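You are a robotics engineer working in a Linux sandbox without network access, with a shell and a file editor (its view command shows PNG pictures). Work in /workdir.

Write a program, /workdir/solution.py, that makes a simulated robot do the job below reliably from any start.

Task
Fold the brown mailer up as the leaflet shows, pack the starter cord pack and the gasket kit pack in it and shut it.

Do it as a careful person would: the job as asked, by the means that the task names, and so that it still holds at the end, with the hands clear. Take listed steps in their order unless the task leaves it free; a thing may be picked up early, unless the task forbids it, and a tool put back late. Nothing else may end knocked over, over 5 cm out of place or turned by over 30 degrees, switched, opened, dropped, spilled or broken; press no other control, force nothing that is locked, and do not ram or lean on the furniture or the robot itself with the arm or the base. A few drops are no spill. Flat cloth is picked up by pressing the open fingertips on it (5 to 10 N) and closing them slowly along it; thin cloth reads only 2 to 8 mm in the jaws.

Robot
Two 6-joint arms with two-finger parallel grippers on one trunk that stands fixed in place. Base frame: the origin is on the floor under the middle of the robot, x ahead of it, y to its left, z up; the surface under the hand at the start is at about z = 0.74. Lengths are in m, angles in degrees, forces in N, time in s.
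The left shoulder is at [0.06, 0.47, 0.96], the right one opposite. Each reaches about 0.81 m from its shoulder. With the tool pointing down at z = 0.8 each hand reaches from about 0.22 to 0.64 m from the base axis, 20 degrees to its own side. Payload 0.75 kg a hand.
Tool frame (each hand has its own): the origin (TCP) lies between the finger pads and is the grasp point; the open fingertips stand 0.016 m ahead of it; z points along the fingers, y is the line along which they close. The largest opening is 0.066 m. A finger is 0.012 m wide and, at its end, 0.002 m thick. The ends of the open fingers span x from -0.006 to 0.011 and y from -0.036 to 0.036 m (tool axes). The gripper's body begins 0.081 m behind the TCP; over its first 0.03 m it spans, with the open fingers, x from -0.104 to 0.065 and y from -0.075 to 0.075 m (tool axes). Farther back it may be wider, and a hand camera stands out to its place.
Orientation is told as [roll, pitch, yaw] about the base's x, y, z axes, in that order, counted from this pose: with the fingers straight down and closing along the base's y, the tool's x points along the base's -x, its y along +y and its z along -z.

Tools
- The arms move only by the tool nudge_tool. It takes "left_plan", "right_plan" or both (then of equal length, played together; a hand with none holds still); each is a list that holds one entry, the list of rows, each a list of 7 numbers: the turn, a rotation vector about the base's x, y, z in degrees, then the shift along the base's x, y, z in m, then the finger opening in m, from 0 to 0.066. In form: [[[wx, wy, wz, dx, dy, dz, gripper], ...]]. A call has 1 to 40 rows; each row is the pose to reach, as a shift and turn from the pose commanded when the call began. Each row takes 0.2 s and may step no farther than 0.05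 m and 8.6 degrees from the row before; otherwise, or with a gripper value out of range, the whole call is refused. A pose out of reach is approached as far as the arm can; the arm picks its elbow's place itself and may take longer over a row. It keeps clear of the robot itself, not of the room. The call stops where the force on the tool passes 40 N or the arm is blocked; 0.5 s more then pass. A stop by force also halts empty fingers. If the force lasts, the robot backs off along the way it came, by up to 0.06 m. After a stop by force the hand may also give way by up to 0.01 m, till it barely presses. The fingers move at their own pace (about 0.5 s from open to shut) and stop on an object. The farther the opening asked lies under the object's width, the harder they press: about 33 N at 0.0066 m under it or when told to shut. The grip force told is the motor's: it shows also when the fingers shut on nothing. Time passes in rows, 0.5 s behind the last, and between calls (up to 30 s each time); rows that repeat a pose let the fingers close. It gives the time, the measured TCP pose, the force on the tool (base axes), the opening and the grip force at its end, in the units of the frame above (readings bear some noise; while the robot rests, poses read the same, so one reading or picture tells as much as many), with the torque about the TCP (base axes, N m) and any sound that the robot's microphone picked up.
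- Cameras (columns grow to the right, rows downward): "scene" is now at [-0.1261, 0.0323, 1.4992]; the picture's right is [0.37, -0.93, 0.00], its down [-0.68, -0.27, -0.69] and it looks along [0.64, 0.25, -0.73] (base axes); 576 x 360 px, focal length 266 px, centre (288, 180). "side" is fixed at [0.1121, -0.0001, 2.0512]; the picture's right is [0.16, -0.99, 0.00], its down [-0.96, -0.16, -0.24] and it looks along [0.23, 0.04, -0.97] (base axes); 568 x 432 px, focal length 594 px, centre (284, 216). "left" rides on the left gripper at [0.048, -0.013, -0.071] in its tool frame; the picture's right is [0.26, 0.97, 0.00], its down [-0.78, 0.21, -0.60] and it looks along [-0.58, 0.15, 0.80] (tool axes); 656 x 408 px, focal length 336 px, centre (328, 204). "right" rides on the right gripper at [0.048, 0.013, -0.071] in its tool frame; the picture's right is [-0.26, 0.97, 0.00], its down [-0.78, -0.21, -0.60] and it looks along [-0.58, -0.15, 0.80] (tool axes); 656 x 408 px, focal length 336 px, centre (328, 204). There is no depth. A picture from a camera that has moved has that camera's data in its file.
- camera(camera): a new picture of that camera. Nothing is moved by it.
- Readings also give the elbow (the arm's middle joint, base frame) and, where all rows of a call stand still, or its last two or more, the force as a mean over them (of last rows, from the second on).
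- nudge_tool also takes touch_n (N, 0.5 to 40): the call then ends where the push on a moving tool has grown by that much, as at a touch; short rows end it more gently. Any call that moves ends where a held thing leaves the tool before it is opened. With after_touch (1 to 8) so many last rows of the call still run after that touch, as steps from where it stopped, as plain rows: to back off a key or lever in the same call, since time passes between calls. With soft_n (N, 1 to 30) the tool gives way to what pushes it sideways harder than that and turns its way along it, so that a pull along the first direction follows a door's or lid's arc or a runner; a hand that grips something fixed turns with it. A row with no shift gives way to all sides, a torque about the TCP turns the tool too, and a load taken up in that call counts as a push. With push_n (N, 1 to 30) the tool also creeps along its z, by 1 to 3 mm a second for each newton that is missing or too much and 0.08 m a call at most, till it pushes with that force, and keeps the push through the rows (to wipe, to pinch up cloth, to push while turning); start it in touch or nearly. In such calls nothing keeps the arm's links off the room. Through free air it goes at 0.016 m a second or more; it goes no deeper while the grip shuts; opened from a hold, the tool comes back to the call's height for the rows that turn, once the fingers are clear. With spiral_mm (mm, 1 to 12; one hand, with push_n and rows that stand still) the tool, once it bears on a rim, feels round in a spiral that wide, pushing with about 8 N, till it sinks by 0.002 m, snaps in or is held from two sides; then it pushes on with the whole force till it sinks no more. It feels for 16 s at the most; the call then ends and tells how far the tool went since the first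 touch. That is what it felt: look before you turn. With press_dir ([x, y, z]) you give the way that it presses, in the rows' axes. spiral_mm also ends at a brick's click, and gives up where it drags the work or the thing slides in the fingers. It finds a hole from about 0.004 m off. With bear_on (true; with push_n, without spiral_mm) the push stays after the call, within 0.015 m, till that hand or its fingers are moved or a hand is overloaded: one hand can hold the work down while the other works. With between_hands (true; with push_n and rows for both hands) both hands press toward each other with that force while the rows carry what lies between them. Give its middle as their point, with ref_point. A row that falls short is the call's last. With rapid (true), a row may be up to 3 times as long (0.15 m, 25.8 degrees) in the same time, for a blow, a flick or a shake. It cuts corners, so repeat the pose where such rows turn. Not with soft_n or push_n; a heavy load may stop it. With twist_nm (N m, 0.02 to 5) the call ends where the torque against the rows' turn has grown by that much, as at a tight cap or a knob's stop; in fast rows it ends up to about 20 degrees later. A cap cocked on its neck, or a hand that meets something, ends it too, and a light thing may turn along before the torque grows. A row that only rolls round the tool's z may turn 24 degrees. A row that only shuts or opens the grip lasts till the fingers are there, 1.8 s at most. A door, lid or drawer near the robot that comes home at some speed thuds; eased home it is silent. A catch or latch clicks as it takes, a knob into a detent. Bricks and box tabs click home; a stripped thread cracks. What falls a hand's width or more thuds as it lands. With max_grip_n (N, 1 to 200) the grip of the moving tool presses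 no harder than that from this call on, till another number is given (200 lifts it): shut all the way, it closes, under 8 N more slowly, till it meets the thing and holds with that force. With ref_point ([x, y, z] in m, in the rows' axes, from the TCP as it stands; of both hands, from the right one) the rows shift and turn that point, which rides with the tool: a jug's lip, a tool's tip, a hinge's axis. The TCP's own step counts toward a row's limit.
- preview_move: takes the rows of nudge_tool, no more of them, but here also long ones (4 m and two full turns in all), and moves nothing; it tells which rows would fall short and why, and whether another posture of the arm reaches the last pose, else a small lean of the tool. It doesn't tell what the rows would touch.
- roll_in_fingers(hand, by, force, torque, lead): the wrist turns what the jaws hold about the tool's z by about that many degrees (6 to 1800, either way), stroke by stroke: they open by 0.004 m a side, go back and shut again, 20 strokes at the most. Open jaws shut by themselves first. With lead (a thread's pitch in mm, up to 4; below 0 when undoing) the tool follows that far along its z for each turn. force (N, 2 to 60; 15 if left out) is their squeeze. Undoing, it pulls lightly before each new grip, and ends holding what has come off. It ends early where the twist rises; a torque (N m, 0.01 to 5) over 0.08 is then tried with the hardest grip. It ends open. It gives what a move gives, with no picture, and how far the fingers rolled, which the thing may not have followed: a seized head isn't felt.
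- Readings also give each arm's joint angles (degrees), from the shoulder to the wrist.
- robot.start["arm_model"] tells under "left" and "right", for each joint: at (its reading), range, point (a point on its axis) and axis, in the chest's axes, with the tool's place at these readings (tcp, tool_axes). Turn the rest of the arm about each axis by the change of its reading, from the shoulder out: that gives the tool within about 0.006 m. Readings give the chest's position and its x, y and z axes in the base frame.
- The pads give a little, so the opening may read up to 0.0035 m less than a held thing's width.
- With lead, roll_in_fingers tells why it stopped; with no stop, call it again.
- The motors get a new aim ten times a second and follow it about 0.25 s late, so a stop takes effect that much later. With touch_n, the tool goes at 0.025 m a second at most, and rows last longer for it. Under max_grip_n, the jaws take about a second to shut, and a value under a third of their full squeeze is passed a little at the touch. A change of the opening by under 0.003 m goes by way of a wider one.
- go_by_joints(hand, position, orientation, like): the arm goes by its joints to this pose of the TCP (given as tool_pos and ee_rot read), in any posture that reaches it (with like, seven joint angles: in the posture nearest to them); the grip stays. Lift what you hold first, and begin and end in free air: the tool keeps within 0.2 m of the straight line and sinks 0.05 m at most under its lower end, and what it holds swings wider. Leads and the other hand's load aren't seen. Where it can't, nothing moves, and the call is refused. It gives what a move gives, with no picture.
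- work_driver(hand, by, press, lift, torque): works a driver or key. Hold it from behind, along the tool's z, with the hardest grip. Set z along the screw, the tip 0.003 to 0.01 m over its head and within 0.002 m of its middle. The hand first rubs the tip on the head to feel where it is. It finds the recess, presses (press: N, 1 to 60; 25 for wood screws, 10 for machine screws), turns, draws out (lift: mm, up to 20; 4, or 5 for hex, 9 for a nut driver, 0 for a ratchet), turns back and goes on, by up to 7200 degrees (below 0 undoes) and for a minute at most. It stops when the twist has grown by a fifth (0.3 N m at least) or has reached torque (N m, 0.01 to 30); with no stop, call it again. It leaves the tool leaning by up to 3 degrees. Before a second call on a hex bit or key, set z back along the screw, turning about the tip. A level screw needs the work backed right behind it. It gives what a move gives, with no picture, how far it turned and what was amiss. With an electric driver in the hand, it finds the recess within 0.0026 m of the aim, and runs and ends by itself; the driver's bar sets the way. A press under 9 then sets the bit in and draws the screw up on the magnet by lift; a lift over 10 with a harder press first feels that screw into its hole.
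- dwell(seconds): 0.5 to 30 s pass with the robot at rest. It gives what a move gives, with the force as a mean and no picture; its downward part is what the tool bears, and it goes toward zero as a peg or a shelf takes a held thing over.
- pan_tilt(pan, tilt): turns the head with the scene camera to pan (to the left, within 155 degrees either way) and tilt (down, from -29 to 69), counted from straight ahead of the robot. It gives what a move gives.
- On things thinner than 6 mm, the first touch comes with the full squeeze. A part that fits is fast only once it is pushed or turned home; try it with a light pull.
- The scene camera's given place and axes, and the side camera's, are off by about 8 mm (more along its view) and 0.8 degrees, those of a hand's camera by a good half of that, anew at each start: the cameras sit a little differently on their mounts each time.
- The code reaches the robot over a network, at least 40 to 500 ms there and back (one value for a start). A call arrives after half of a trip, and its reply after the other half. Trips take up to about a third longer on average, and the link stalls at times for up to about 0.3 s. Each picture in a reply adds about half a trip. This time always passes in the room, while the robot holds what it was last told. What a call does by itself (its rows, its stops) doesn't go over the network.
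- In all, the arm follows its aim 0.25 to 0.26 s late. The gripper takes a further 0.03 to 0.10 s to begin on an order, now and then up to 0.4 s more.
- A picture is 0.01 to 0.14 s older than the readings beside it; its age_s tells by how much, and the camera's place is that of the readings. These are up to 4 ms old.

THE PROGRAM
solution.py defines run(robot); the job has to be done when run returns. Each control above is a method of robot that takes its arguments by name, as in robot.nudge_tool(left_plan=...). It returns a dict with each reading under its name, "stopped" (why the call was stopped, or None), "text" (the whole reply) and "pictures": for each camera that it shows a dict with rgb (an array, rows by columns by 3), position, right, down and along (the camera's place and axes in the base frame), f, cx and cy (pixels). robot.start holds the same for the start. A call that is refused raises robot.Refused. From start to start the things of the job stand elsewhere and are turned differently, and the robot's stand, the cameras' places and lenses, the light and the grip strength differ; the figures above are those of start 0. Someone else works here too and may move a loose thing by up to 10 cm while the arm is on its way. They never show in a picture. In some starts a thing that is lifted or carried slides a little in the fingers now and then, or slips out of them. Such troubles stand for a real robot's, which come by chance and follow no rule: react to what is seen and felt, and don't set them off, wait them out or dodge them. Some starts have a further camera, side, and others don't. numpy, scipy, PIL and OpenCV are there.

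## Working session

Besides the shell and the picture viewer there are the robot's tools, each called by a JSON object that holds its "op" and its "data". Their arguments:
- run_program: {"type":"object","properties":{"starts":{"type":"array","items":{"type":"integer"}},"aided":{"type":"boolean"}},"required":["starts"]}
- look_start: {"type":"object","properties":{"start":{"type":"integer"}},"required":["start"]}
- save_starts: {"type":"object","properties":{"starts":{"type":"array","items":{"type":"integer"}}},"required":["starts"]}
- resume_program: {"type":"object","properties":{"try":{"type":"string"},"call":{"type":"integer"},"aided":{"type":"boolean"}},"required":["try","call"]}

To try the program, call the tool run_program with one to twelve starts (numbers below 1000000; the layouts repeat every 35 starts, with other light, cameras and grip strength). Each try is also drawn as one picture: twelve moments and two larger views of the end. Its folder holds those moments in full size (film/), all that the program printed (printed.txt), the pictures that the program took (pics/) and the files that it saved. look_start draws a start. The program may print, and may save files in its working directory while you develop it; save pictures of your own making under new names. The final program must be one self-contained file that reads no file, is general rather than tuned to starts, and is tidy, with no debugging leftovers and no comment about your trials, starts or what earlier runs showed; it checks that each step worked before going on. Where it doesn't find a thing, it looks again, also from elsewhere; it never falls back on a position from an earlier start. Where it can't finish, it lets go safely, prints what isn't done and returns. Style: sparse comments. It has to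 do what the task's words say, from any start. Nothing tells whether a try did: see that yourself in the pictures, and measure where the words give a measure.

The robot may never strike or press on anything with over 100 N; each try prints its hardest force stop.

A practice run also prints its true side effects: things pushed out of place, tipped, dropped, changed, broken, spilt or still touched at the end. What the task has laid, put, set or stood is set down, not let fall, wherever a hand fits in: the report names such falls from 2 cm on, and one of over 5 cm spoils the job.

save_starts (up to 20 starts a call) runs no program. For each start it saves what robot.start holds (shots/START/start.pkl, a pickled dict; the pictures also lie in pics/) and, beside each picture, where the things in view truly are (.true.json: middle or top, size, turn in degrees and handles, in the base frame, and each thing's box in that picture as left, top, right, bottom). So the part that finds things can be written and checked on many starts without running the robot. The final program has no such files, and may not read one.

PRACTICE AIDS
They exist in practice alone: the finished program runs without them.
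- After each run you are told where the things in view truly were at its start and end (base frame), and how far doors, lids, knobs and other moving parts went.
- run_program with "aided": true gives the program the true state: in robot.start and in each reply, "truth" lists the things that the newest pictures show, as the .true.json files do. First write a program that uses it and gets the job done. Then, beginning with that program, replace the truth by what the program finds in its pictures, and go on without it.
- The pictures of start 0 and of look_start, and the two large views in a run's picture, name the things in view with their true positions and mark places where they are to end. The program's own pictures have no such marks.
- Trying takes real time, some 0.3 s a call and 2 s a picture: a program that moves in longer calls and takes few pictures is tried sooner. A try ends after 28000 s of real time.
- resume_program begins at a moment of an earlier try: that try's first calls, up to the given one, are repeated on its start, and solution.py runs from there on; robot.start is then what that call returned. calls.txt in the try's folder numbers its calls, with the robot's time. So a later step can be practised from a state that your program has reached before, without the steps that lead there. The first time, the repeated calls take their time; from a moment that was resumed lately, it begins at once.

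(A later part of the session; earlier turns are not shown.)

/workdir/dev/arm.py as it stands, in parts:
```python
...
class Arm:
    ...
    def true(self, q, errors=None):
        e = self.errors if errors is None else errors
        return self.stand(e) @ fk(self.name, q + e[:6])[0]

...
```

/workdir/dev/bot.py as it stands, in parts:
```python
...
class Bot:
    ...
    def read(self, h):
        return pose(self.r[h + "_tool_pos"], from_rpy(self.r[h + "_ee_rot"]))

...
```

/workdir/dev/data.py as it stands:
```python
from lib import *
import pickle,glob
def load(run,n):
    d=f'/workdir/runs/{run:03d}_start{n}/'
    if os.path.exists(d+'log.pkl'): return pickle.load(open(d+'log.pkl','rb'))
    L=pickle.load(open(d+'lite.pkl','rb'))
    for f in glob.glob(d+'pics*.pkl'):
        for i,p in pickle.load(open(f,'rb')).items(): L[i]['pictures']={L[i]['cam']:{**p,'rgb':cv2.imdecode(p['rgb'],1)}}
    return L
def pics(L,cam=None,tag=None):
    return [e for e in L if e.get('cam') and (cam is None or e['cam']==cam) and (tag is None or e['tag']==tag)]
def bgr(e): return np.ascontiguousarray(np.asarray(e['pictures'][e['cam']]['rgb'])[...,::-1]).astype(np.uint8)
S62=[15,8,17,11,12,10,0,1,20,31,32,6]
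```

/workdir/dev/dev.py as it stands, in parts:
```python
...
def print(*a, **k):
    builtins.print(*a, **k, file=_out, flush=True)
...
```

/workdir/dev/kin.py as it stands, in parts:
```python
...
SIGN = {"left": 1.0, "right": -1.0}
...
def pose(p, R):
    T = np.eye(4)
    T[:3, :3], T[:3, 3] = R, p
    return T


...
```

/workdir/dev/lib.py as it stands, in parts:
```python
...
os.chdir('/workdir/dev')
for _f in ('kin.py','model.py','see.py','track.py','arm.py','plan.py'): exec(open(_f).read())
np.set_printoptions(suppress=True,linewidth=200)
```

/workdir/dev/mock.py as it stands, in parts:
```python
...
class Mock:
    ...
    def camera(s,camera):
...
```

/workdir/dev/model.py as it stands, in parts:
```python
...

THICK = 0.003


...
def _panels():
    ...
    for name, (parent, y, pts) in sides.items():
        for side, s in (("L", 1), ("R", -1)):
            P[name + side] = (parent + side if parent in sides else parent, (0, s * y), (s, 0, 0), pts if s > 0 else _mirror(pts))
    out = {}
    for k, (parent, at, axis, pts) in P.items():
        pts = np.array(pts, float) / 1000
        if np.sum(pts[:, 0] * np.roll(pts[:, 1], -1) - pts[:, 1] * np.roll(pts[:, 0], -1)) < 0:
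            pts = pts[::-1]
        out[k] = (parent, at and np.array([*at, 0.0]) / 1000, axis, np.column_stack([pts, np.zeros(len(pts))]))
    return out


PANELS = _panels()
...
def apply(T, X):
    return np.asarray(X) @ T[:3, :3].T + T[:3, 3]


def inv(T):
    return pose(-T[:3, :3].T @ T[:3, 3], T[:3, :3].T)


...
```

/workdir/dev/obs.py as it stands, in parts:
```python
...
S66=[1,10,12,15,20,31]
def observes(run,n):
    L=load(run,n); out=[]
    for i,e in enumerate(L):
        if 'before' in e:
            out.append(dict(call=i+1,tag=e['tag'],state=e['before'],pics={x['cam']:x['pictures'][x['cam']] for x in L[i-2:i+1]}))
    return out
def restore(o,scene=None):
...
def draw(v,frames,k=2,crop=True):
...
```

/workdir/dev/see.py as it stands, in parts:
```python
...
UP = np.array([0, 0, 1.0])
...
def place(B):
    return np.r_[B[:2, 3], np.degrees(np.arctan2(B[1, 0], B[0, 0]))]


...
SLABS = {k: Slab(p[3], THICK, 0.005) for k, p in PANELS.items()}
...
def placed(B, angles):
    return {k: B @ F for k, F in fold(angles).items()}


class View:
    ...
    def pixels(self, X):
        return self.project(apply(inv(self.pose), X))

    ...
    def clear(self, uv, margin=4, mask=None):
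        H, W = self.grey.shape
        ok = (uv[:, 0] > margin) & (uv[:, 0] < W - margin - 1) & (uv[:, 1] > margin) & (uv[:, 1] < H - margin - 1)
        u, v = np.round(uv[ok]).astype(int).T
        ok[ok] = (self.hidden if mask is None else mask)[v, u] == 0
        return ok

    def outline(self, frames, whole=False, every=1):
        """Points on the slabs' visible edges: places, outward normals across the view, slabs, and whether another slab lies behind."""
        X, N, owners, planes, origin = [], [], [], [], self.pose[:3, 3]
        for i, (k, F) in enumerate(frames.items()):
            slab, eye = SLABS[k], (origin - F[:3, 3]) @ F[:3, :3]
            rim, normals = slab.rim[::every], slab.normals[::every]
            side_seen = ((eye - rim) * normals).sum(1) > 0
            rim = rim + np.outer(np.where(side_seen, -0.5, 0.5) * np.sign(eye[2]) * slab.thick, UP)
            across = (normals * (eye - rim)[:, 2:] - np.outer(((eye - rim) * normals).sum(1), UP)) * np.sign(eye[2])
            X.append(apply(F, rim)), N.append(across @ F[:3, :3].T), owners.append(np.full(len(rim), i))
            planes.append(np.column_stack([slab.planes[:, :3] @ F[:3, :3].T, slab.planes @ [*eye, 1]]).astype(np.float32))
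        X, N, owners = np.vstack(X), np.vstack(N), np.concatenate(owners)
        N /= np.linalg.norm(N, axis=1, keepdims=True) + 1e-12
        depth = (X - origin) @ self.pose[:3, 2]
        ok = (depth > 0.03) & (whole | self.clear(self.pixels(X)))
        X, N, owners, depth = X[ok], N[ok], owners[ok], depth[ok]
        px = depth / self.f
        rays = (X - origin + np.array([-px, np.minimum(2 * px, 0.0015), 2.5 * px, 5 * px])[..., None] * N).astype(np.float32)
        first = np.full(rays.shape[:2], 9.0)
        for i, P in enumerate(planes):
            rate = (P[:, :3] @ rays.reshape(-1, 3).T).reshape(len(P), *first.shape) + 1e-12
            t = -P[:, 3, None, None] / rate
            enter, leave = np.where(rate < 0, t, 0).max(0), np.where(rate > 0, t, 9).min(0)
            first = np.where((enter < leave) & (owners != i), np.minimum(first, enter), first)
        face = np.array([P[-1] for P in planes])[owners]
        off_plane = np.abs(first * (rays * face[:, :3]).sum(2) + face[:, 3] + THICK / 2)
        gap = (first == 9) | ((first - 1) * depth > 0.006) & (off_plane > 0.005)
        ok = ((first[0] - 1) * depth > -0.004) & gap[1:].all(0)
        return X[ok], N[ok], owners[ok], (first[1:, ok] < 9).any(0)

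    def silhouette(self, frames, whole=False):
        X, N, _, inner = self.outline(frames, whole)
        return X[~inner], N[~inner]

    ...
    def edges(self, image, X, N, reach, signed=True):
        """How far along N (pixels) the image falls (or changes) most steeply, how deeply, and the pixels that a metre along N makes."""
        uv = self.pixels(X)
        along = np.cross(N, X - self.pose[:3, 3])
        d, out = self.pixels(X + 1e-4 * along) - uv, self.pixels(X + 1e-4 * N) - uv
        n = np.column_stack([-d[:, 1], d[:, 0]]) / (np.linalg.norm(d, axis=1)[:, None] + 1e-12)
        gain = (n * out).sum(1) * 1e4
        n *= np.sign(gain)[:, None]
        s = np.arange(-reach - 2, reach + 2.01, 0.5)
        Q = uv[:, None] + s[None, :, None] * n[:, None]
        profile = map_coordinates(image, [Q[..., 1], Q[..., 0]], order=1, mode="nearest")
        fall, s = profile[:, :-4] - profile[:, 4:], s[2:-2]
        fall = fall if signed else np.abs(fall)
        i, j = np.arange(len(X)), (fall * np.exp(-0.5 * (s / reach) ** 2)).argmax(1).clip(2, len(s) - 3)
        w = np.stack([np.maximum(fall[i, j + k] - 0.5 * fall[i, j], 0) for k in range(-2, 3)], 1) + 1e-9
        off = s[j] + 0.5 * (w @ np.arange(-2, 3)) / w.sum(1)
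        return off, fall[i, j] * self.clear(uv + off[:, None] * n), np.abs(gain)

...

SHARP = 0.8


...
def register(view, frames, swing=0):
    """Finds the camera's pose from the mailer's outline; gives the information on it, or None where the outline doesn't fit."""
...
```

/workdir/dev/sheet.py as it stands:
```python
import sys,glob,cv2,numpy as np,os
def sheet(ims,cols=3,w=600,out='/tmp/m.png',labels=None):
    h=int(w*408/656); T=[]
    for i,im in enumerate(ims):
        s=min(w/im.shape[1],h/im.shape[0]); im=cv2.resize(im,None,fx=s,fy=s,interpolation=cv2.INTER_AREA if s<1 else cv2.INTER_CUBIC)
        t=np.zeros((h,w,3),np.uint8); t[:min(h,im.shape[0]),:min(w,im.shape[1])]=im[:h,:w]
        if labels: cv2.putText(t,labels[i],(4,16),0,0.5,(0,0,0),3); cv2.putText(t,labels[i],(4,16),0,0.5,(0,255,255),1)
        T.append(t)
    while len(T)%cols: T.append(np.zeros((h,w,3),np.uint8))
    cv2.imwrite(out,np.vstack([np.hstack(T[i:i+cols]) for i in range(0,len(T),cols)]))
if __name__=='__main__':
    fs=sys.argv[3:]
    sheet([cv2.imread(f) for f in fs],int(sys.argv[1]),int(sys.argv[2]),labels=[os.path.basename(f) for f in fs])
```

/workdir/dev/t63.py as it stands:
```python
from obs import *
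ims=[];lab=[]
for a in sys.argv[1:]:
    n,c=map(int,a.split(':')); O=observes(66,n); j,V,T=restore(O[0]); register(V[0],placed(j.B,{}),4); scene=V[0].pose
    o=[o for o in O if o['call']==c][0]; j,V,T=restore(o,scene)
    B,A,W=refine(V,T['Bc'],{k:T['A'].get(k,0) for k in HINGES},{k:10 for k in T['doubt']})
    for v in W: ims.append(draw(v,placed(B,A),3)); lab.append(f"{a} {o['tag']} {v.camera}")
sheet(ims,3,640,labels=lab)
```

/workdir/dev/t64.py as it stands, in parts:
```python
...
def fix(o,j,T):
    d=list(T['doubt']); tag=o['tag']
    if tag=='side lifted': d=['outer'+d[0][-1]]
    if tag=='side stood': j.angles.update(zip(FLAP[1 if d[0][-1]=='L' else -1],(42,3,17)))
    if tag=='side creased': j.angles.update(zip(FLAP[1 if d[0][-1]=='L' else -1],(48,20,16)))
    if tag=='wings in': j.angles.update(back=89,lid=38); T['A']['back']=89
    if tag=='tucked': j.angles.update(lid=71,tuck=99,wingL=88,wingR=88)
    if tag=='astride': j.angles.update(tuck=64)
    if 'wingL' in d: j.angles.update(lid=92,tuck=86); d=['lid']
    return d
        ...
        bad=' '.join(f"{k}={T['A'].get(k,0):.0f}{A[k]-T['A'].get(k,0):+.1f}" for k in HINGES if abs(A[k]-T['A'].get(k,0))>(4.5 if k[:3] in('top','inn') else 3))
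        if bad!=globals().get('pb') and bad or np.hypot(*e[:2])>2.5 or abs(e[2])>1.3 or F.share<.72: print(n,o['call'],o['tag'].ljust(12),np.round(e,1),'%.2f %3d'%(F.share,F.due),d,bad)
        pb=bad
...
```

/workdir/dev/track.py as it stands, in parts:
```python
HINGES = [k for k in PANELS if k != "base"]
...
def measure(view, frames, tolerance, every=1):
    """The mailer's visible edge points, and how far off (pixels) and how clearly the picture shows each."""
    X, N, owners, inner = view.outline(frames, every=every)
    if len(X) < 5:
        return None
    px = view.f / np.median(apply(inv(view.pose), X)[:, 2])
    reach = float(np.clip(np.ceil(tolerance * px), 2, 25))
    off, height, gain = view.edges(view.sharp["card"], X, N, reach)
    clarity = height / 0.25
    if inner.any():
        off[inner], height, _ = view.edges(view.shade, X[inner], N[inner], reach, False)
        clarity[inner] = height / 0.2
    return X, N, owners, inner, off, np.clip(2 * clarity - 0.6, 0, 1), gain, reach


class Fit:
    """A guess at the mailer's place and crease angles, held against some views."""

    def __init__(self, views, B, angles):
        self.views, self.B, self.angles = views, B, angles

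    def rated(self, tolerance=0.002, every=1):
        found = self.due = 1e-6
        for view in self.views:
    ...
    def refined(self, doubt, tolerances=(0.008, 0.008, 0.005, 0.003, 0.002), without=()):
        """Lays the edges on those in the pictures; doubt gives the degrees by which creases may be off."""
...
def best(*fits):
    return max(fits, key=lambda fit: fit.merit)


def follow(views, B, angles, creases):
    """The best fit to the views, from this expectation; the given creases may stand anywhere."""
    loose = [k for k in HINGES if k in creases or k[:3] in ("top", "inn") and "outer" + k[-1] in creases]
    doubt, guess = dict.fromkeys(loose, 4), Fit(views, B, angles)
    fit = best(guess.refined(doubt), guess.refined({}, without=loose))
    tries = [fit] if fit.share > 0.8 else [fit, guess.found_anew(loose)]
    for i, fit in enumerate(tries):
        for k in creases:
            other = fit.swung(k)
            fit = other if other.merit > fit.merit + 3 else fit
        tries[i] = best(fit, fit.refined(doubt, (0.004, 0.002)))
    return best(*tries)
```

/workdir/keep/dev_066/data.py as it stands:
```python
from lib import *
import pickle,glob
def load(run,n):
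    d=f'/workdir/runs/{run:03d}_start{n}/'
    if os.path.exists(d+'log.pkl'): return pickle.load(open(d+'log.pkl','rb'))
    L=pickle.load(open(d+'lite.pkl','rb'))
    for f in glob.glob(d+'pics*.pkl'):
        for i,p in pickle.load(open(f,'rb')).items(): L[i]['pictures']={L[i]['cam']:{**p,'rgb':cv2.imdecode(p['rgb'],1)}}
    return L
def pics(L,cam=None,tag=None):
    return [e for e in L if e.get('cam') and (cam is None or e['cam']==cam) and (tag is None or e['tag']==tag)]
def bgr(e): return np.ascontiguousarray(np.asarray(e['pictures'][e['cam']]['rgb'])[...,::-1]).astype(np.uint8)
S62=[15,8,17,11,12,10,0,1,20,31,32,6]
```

View /tmp/m.png

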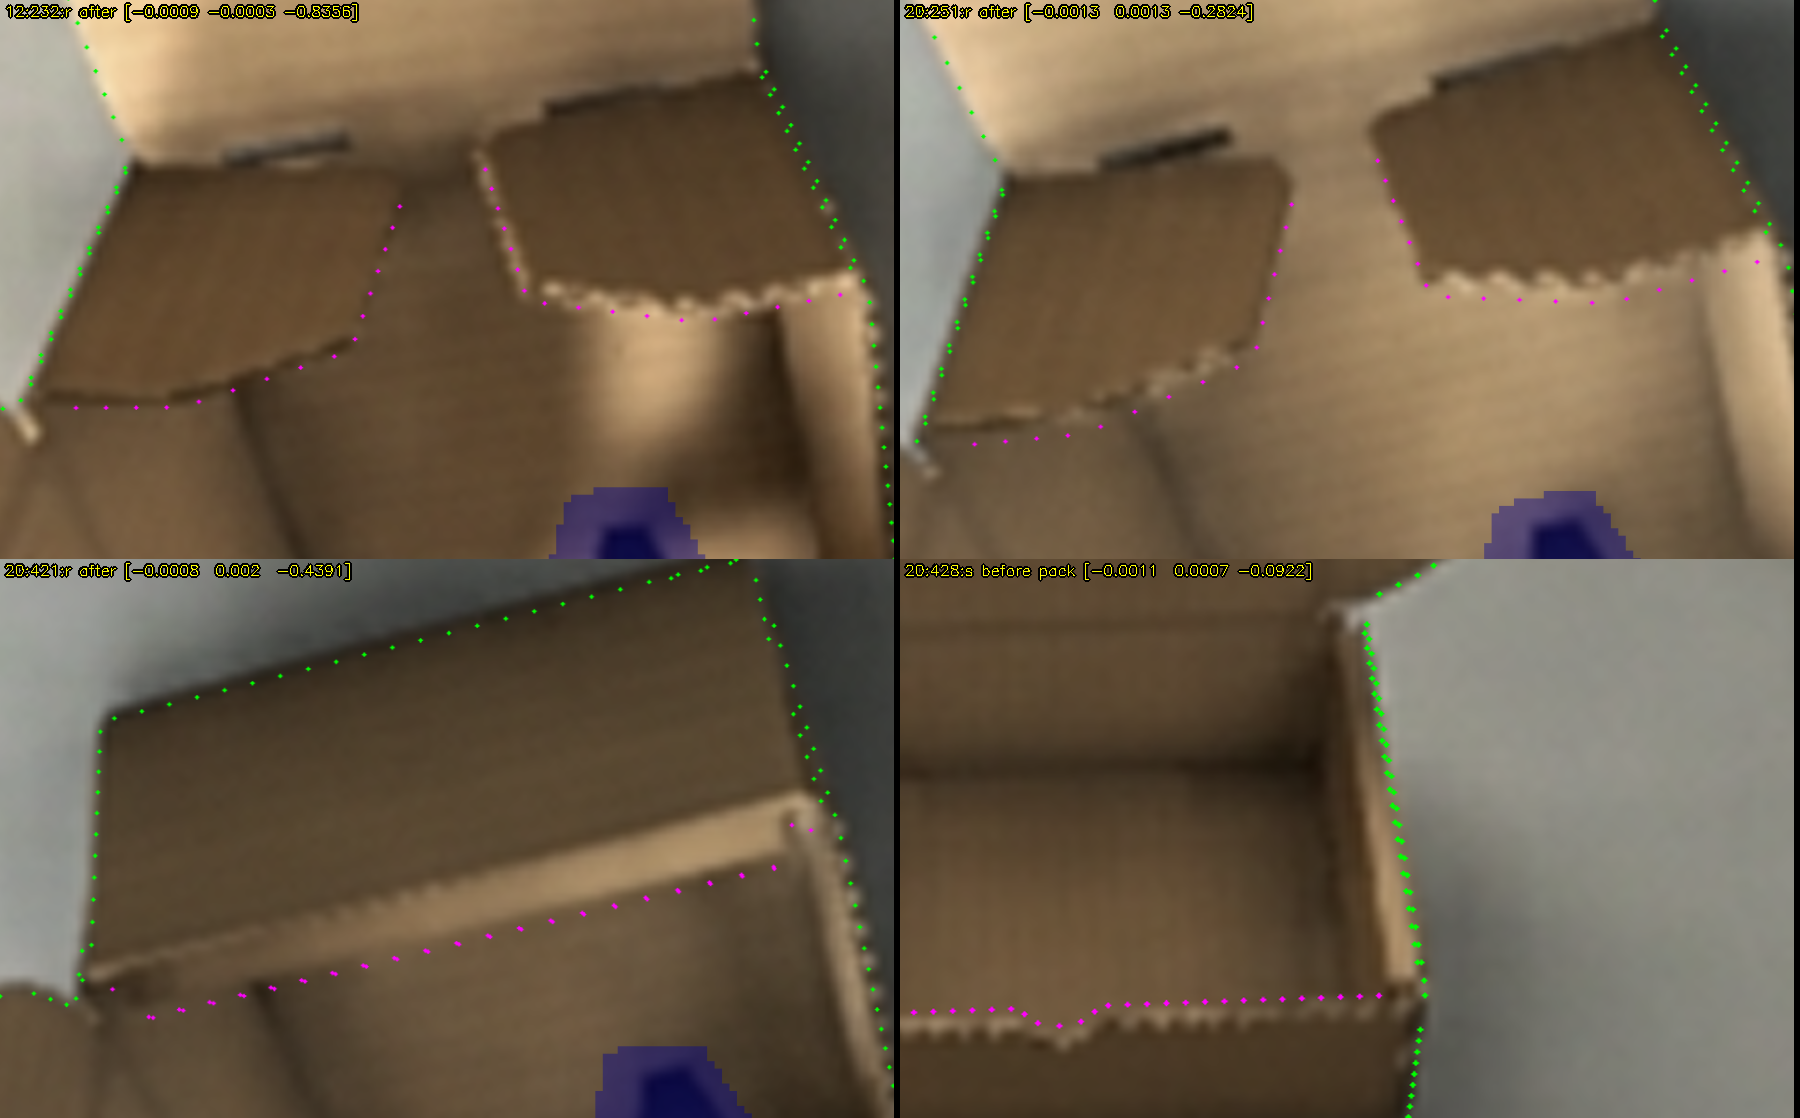

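```bash
cd /workdir/dev; python3 - <<'EOF'
s=open('see.py').read()
a=s.index('    def outline('); b=s.index('    def silhouette(')
s=s[:a]+'''    def outline(self, frames, whole=False, every=1):
        """Points on the slabs' visible edges: places, outward normals across the view, slabs, and whether another slab lies behind."""
        points, planes, origin = [], [], self.pose[:3, 3]
        for i, (k, F) in enumerate(frames.items()):
            slab, eye = SLABS[k], (origin - F[:3, 3]) @ F[:3, :3]
            rim, normals, up = slab.rim[::every], slab.normals[::every], np.sign(eye[2]) * UP
            facing = ((eye - rim) * normals).sum(1, keepdims=True)
            near, far = rim + slab.thick / 2 * up, rim - np.sign(facing) * slab.thick / 2 * up
            across = normals * abs(eye[2]) - facing * up
            points.append(np.hstack([apply(F, far), apply(F, near), across @ F[:3, :3].T, np.full((len(rim), 1), i)]))
            P = np.column_stack([slab.planes[:, :3] @ F[:3, :3].T, slab.planes @ [*eye, 1]]).astype(np.float32)
            planes.append(P[np.argsort(slab.planes[:, :3] @ up)])
        points = np.vstack(points)
        points = points[((points[:, :3] - origin) @ self.pose[:3, 2] > 0.03) & (whole | self.clear(self.pixels(points[:, :3])))]
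        X, near, N, owners = points[:, :3], points[:, 3:6], points[:, 6:9], points[:, 9].astype(int)
        N /= np.linalg.norm(N, axis=1, keepdims=True) + 1e-12
        depth = (X - origin) @ self.pose[:3, 2]
        px = depth / self.f
        rays = (X - origin + np.array([-px, np.minimum(2 * px, 0.0015), 2.5 * px, 5 * px])[..., None] * N).astype(np.float32)
        first = np.full(rays.shape[:2], 9.0)
        for i, P in enumerate(planes):
            rate = (P[:, :3] @ rays.reshape(-1, 3).T).reshape(len(P), *first.shape) + 1e-12
            t = -P[:, 3, None, None] / rate
            enter, leave = np.where(rate < 0, t, 0).max(0), np.where(rate > 0, t, 9).min(0)
            first = np.where((enter < leave) & (owners != i), np.minimum(first, enter), first)
        face = np.array([P[-1] for P in planes])[owners]
        under = np.where(first < 9, -first * (rays * face[:, :3]).sum(2) - face[:, 3], 1)
        ok = ((first[0] - 1) * depth > -0.004) & (under[1:].min(0) > -0.001) & (under[3] > UNDER) & ((first[3] - 1) * depth > -0.004)
        inner = (first[1:] < 9).any(0)
        ok &= ~inner | (first[3] < 9)
        return np.where(inner[:, None], near, X)[ok], N[ok], owners[ok], inner[ok]

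'''+s[b:]
s=s.replace("SHARP = 0.8","SHARP = 0.8\nUNDER = 0.003")
open('see.py','w').write(s)
s=open('model.py').read()
s=s.replace("np.array([*at, 0.0]) / 1000","np.array([*at, HZ]) / 1000").replace("THICK = 0.003","THICK = 0.003\nHZ = 0.0")
open('model.py','w').write(s)
EOF
cat > t66.py <<'EOF'
from obs import *
D=[]
for n in S66:
    O=observes(66,n); j,V,T=restore(O[0]); register(V[0],placed(j.B,{}),4); scene=V[0].pose
    for o in O:
        if o['tag'] in('before pack','side creased','side stood') or o['tag']=='after' and 'back' in pickle.loads(o['state'])[3]['doubt']:
            j,V,T=restore(o,scene); D.append((o['tag'],[v for v in V if v.camera=='scene' or SIGN[v.camera] not in j.holding],T))
DOUBT=0.3
for hz in (0,.5,1,1.5):
    for k in HINGES: PANELS[k][1][2]=hz/1000
    R={}
    for tag,V,T in D:
        F=Fit(V,T['Bc'],{k:T['A'].get(k,0) for k in HINGES}).refined({},(.004,.003,.002)); R.setdefault(tag,[]).append([F.share,*place(inv(T['Bc'])@F.B)*[1e3,1e3,1]])
    print(hz,{k:(np.mean(v,0).round(3)[0],np.std(v,0).round(2)[1:]) for k,v in R.items()})
EOF
OMP_NUM_THREADS=1 python3 t66.py;  OMP_NUM_THREADS=1 python3 t63.py 1:550 1:422 20:251
```

```text
0 {'after': (np.float64(0.867), array([0.54, 0.72, 0.44])), 'side stood': (np.float64(0.861), array([0.57, 0.95, 0.31])), 'side creased': (np.float64(0.831), array([0.53, 0.59, 0.32])), 'before pack': (np.float64(0.79), array([0.7 , 0.35, 0.27]))}
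0.5 {'after': (np.float64(0.866), array([0.59, 0.66, 0.45])), 'side stood': (np.float64(0.861), array([0.54, 1.12, 0.34])), 'side creased': (np.float64(0.835), array([0.55, 0.81, 0.36])), 'before pack': (np.float64(0.774), array([0.65, 0.35, 0.26]))}
1 {'after': (np.float64(0.862), array([0.61, 0.71, 0.45])), 'side stood': (np.float64(0.858), array([0.54, 1.23, 0.38])), 'side creased': (np.float64(0.834), array([0.53, 1.06, 0.38])), 'before pack': (np.float64(0.755), array([0.61, 0.45, 0.26]))}
1.5 {'after': (np.float64(0.854), array([0.62, 0.76, 0.46])), 'side stood': (np.float64(0.848), array([0.54, 1.55, 0.41])), 'side creased': (np.float64(0.832), array([0.53, 1.27, 0.4 ])), 'before pack': (np.float64(0.734), array([0.59, 0.46, 0.26]))}Traceback (most recent call last):
  File "/workdir/dev/t63.py", line 6, in <module>
    B,A,W=refine(V,T['Bc'],{k:T['A'].get(k,0) for k in HINGES},{k:10 for k in T['doubt']})
          ^^^^^^
NameError: name 'refine' is not defined
```

View /tmp/m.png

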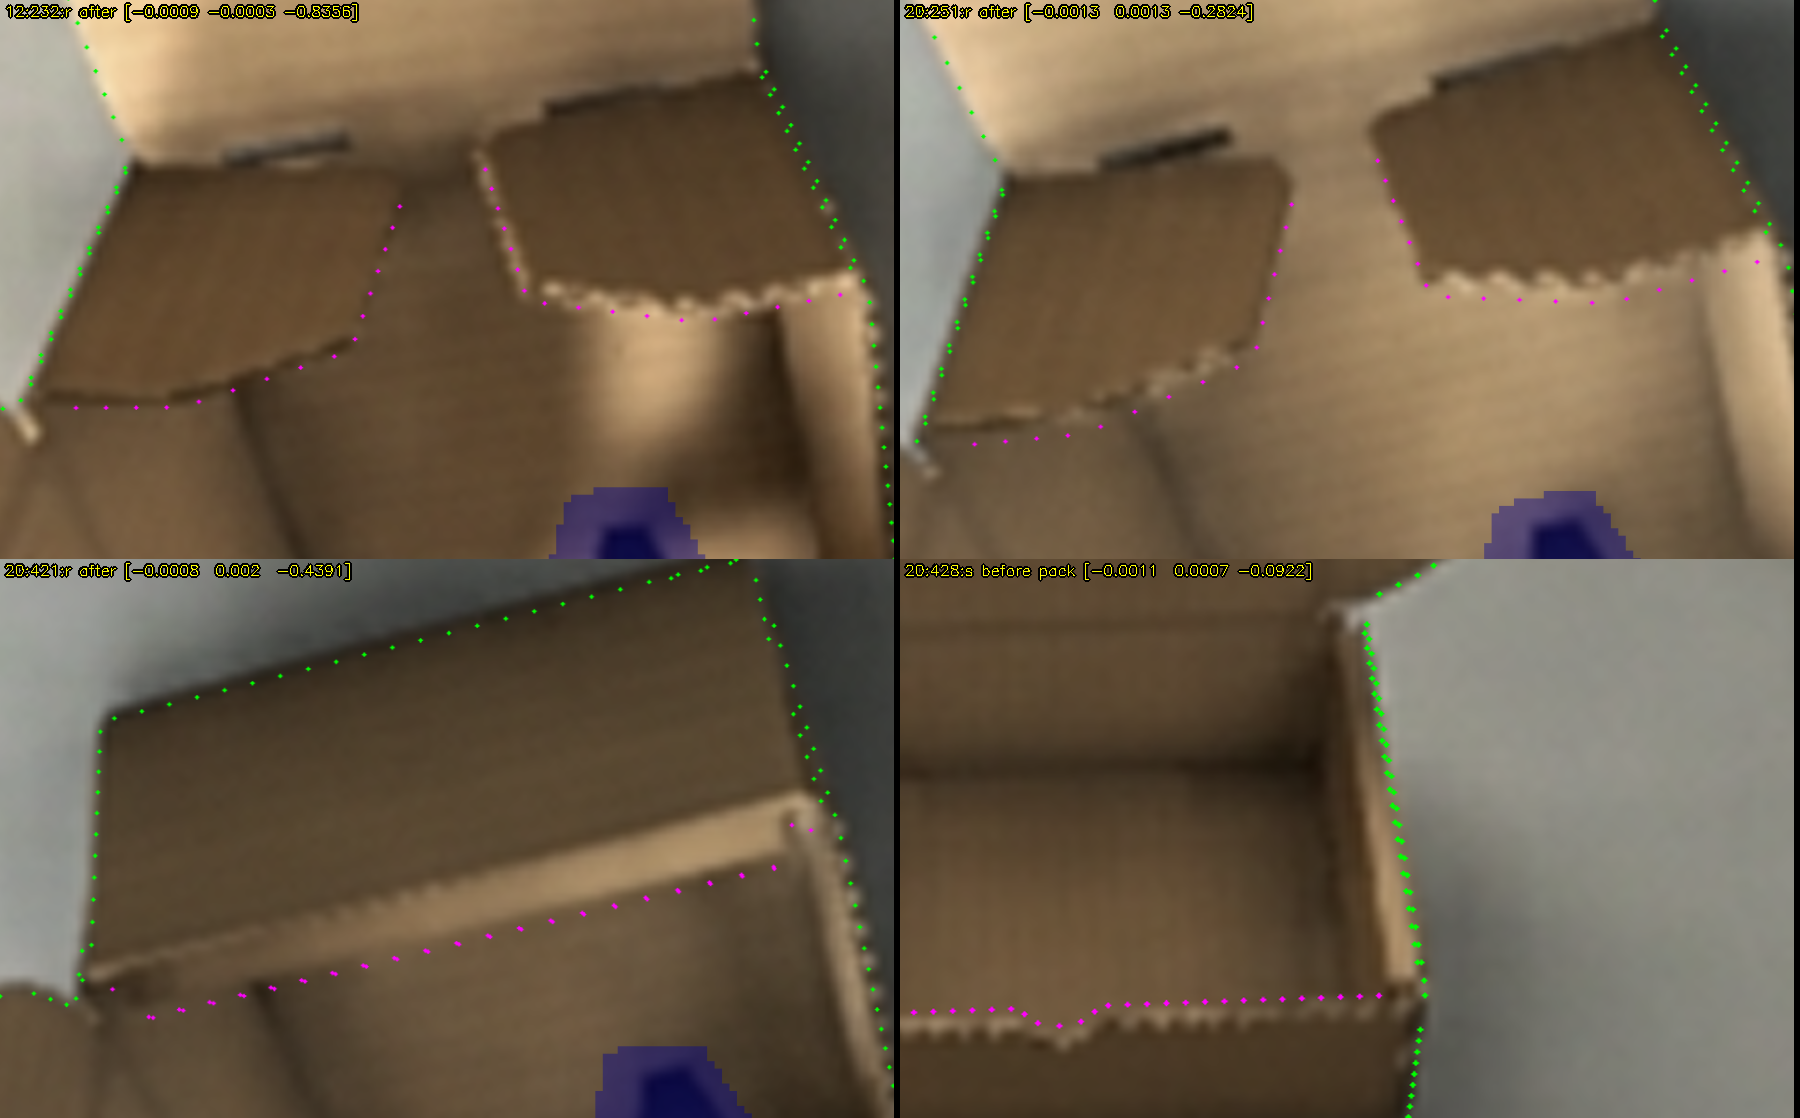

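```bash
cd /workdir/dev; sed -i 's/np.array(\[\*at, HZ\])/np.array([*at, 0.0])/; /^HZ = /d' model.py
cat > t63.py <<'EOF'
from t64 import *
ims=[];lab=[]
for a in sys.argv[1].split(','):
    n,c=map(int,a.split(':')); O=observes(66,n); j,V,T=restore(O[0]); register(V[0],placed(j.B,{}),4); scene=V[0].pose
    o=[o for o in O if o['call']==c][0]; j,V,T=restore(o,scene); d=fix(o,j,T)
    F=follow([v for v in V if v.camera=='scene' or SIGN[v.camera] not in j.holding],j.B,j.angles,d); print(a,F.share,{k:(round(F.angles[k],1),T['A'][k]) for k in d})
    for v in F.views: ims.append(draw(v,placed(F.B,F.angles),4)); lab.append(f"{a} {o['tag']} {v.camera}")
sheet(ims,3,640,labels=lab)
EOF
OMP_NUM_THREADS=1 python3 t63.py 1:550,15:494,15:522
```

```text
1:550 0.8419357238609191 {'lid': (np.float64(92.4), 92.6)}
15:494 0.642097578537229 {'tuck': (np.float64(38.9), 57.2)}
15:522 0.5420818781676464 {}
```

View /tmp/m.png

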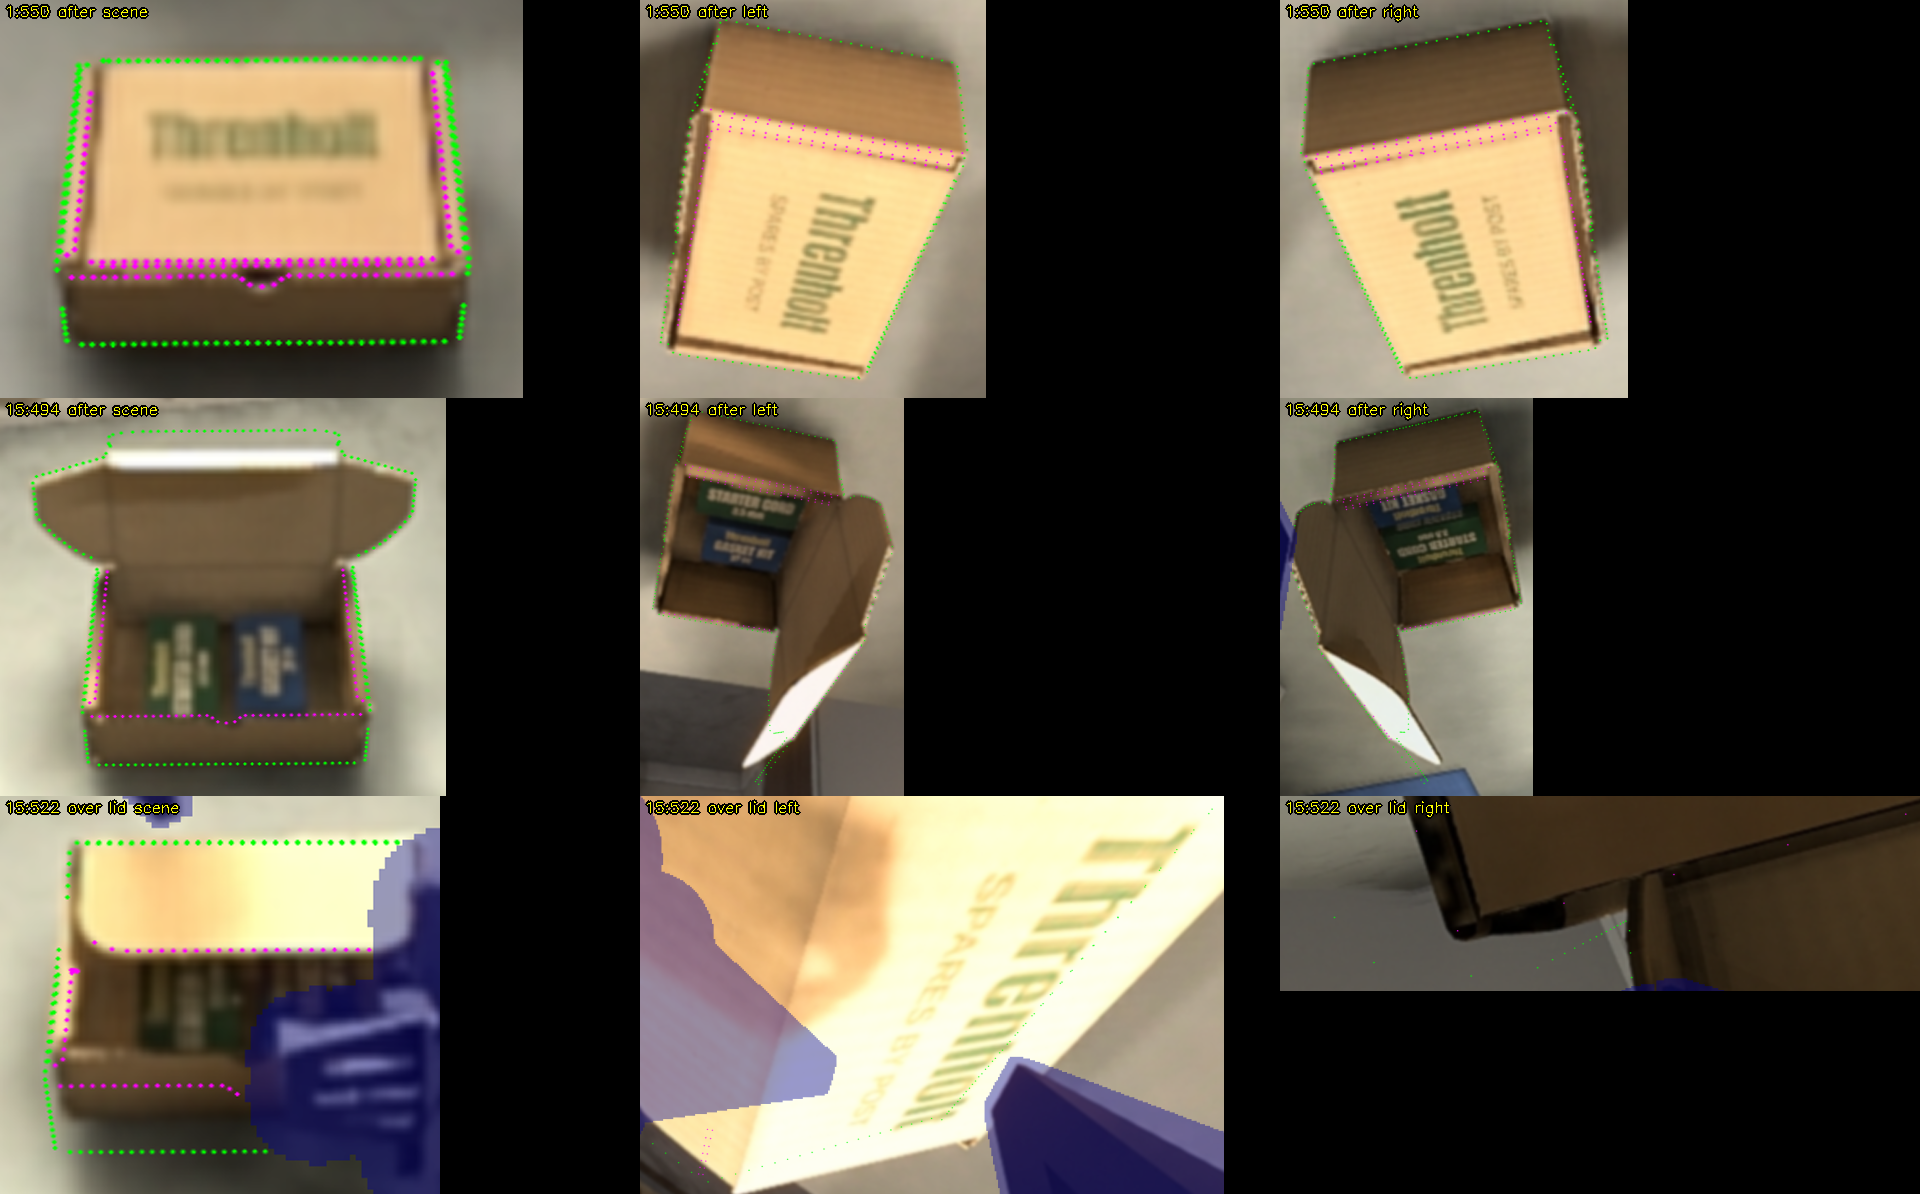

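```bash
cd /workdir/dev; python3 - <<'EOF'
s=open('track.py').read()
a=s.index('    off, height, gain = view.edges(view.sharp["card"]'); b=s.index('class Fit')
s=s[:a]+'''    off, height, gain = view.edges(view.sharp["card"], X, N, reach)
    clarity = np.clip(height / 0.125 - 0.6, 0, 1) * ~inner
    step, height, _ = view.edges(view.shade, X, N, reach, ~inner)
    shaded = np.clip(height / 0.1 - np.where(inner, 0.6, GLARE), 0, 1) * (clarity < 0.5)
    return X, N, owners, inner, np.where(shaded > clarity, step, off), np.maximum(clarity, shaded), gain, reach


GLARE = 1.0


'''+s[b:]
s=s.replace('''    return best(*tries)
''','''    near, far = tries[0], tries[-1]
    return far if far.share > 0.66 and far.merit > near.merit + 10 else near
''')
open('track.py','w').write(s)
s=open('see.py').read()
s=s.replace("fall = fall if signed else np.abs(fall)","fall = np.where(np.reshape(signed, (-1, 1)), fall, np.abs(fall))")
open('see.py','w').write(s)
s=open('t64.py').read()
s=s.replace("    if tag=='wings in'","""    if d and d[0] in('front','back') and len(d)==2: j.angles[d[1][:-1]+'RL'[d[1][-1]=='R']]=-9
    if tag=='wings in'""")
s=s.replace("        if bad!=globals().get('pb') and bad or np.hypot(*e[:2])>2.5 or abs(e[2])>1.3 or F.share<.72:","        bad=' '.join(b for b in bad.split() if b.split('=')[0] not in globals().get('pb','')); pb=' '.join(k for k in HINGES if abs(A[k]-T['A'].get(k,0))>2.5)\n        if bad or np.hypot(*e[:2])>2.5 or abs(e[2])>1.3 or F.share<.7:").replace("        pb=bad\n","")
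open('t64.py','w').write(s)
EOF
cat > both.sh <<'EOF'
#!/bin/bash
export OMP_NUM_THREADS=1; f=$1; shift; python3 $f 1,10,12 "$@" > /tmp/a.txt 2>&1 & python3 $f 15,20,31 "$@" > /tmp/b.txt 2>&1; wait; cat /tmp/a.txt /tmp/b.txt | cut -c1-170
EOF
chmod +x both.sh; ./both.sh t64.py
python3 - <<'EOF'
import json,glob,numpy as np
R={}
for f in glob.glob('/workdir/shots/*/pics/*.true.json'):
    d=json.load(open(f)); d=d if isinstance(d,list) else d.get('things',d)
    for t in d:
        if 'centre' in t and not t['name'].startswith('brown mailer '): R.setdefault(t['name'],{})[f.split('/')[3]]=t['centre']+list(t.get('size',[0,0,0]))
for k,v in R.items(): v=np.array(list(v.values())); print(k,len(v),v.min(0).round(3),v.max(0).round(3))
EOF
```

```text
1 294 after        [-0.3  0.1 -0.1] 0.88 410 ['fearL', 'front'] fearL=89+5.8
1 318 after        [0.5 0.6 0.1] 0.91 404 ['back'] bearL=87+4.6
1 347 side creased [ 0.1 -0.3 -0.2] 0.86 362 ['outerL'] innerL=16+5.4
1 495 after        [0.5 0.5 0.3] 0.79 824 ['tuck'] tuck=58-3.0
start 1 rms [0.63 0.55 0.38] time 68
10 296 after        [-0.7  0.4 -0.4] 0.89 446 ['fearL', 'front'] fearL=90+5.7
10 320 after        [-0.1  1.6 -0.4] 0.91 441 ['back'] bearL=89+3.3
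10 387 side lifted  [-0.5 -0.3 -0.6] 0.91 190 ['outerR'] topR=-1-4.7 innerR=-0+7.1
10 515 after        [0.2 0.7 0.1] 0.79 874 ['tuck'] tuck=58-3.0
10 535 wings in     [-2.5  0.2 -0.4] 0.89 200 ['lid', 'tuck'] 
start 10 rms [0.65 0.74 0.47] time 72
12 298 after        [-1.2  0.6  0.3] 0.90 401 ['back'] bearL=86+6.3
12 344 after        [-0.1 -0.1 -0.7] 0.82 379 ['outerL'] bearL=90+3.1
12 377 side stood   [-1.1  2.3 -0.4] 0.85 392 ['outerR'] 
start 12 rms [0.77 0.87 0.39] time 67
15 272 after        [-0.2  0.1  0.3] 0.82 421 ['bearL', 'back'] bearL=93+5.6
15 416 after        [ 1.8  3.6 -0.4] 0.73 371 ['outerR'] 
15 428 over pack 1  [ 1.2  2.9 -0.2] 0.76 492 [] 
15 433 over pack 1  [ 1.   3.  -0.1] 0.78 456 [] 
15 441 carried 1    [ 1.6  3.  -0.5] 0.73 479 [] 
15 502 confirm      [ 1.3  2.5 -0.2] 0.74 322 [] 
15 533 astride      [-0.4  2.7  0.2] 0.75 520 [] 
start 15 rms [0.81 1.39 0.35] time 108
20 237 after        [-0.7  2.8 -0.4] 0.82 419 ['bearR', 'back'] 
20 317 after        [-0.4  0.6  0.1] 0.89 451 ['back'] bearL=87+3.3
20 375 held inside  [-0.5  2.8 -0.2] 0.80 402 [] 
20 394 side stood   [-0.3  3.2 -0.5] 0.83 422 ['outerR'] 
20 404 side creased [-0.2  3.5 -0.8] 0.80 373 ['outerR'] 
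20 421 after        [-0.9  3.  -0.6] 0.79 393 ['outerR'] fearR=90-3.2
start 20 rms [0.83 1.29 0.32] time 74
31 162 after        [-0.3  0.   0.8] 0.89 609 ['front', 'fearR'] fearL=-0-8.8
31 290 after        [ 0.3  0.5 -0.3] 0.88 406 ['fearR', 'front'] fearR=88+6.2
31 356 after        [0.5 1.6 0.8] 0.88 406 ['back'] bearL=87+5.1
31 436 side stood   [ 0.9  1.9 -0.3] 0.88 402 ['outerR'] outerR=44+5.3 innerR=13-8.3
31 463 after        [ 1.9  2.9 -0.4] 0.78 369 ['outerR'] 
31 475 over pack 1  [ 1.1  2.4 -0.1] 0.79 477 [] 
31 483 carried 1    [ 1.5  2.1 -0.3] 0.72 495 [] 
start 31 rms [0.59 0.98 0.43] time 81
brown mailer 35 [ 0.253 -0.07   0.741  0.186  0.113  0.003] [0.381 0.236 0.741 0.186 0.113 0.003]
starter cord pack 35 [0.307 0.222 0.749 0.09  0.052 0.019] [0.585 0.549 0.749 0.09  0.052 0.019]
gasket kit pack 35 [ 0.328 -0.353  0.749  0.076  0.05   0.018] [ 0.574 -0.096  0.749  0.076  0.05   0.018]
```

```bash
cd /workdir/dev; cat > t67.py <<'EOF'
from obs import *
for n in S66:
    O=observes(66,n); j,V,T=restore(O[0]); register(V[0],placed(j.B,{}),4); scene=V[0].pose
    print('start',n,'scene shift',(scene[:3,3]-np.array(O[0]['pics']['scene']['position'])).round(3))
    k=0
    for o in O:
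        J,_,_,T=pickle.loads(o['state'])
        if o['tag'] in('start','before pack') or o['tag']=='after' and T['doubt'][:1]==('back',) and not J['holding']:
            j,V,T=restore(o,scene); s=''
            for v in V:
                F=Fit([v],T['Bc'],{k:T['A'].get(k,0) for k in HINGES}).refined({}); s+=f' {v.camera[0]} {np.round(place(inv(T["Bc"])@F.B)*[1e3,1e3,1],1)}'.ljust(22)
            print('  ',o['tag'].ljust(12),s)
EOF
OMP_NUM_THREADS=1 python3 t67.py
```

```text
start 1 scene shift [-0.007 -0.004 -0.003]
   start         s [ 0.  -0.1 -0. ]    l [-0.2 -0.4  0.1]    r [ 0.  -0.6 -0. ]   
   after         s [-0.  -0.1 -0.5]    l [ 0.1  0.3 -0.4]    r [-0.6  0.1 -0.7]   
   before pack   s [ 1.9 -0.8 -0.8]    l [-0.5 -1.2 -0.5]    r [ 1.2  0.8 -0.7]   
   before pack   s [ 2.5 -0.8 -0.2]    l [ 0.6 -1.1  0.1]    r [ 1.2  1.8 -0.2]   
start 10 scene shift [-0.019  0.007 -0.014]
   start         s [-0.  0. -0.]       l [0.5 0.1 0. ]       r [ 0.1  0.3 -0.1]   
   after         s [-1.1  1.2 -0.1]    l [-0.4  0.2  0.3]    r [-0.7  1.7 -0.1]   
   before pack   s [-0.5  1.3 -1. ]    l [ 0.3 -1.4 -0.5]    r [-0.1  0.8 -1. ]   
   before pack   s [ 0.9  1.4 -0.8]    l [ 1.3 -0.7 -0.2]    r [ 0.5  1.7 -0.7]   
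start 12 scene shift [ 0.004 -0.002 -0.008]
   start         s [ 0.   0.1 -0. ]    l [ 1.3  0.4 -0.1]    r [ 0.5  0.4 -0. ]   
   after         s [-1.2  0.5 -0.4]    l [-0.2  0.5 -0.2]    r [-1.1 -0.  -0.4]   
   before pack   s [-0.3  0.6 -0.4]    l [-1.1 -0.6 -0.1]    r [-1.4  1.9 -0.3]   
   before pack   s [ 0.4  0.7 -0.3]    l [-0.4 -0.1 -0.3]    r [-1.3  2.5 -0.3]   
start 15 scene shift [ 0.004  0.011 -0.027]
   start         s [ 0.5  0.6 -0.2]    l [ 0.6 -0.1  0.1]    r [-0.4  0.3 -0. ]   
   after         s [0.4 1.  0.2]       l [0.2 1.9 0.3]       r [-1.5  1.3 -0. ]   
   before pack   s [2.4 1.7 0.3]       l [-0.4 -0.3  0.3]    r [-0.3  2.2 -0. ]   
   before pack   s [ 2.6  1.5 -0.1]    l [ 0.2 -1.6 -0.3]    r [-0.7  1.8 -0.6]   
start 20 scene shift [ 0.018  0.014 -0.002]
   start         s [ 0. -0.  0.]       l [ 0.1  0.7 -0. ]    r [-0.5 -0.2 -0.1]   
   after         s [-0.2  0.7 -0.4]    l [ 0.2  0.1 -0.3]    r [-0.8  1.3 -0.9]   
   before pack   s [ 0.1  0.9 -0.1]    l [-0.5 -1.   0.2]    r [-1.1  2.4 -0.7]   
   before pack   s [ 1.1  1.  -0.2]    l [ 0.2 -1.4  0.1]    r [-1.   1.5 -0.7]   
start 31 scene shift [-0.002  0.005 -0.   ]
   start         s [-0.   0.1 -0. ]    l [ 0.5 -0.2  0.1]    r [-0.5 -0.6 -0.1]   
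   after         s [0.4 0.9 0.3]       l [-0.5  1.3  0.5]    r [0.3 1.4 0.2]      
   before pack   s [1.3 0.8 0. ]       l [ 0.8 -0.6  0.1]    r [ 1.6  3.5 -0.3]   
   before pack   s [1.3 0.4 0.3]       l [ 0.6 -0.6  0.3]    r [ 1.   3.8 -0.1]   
```

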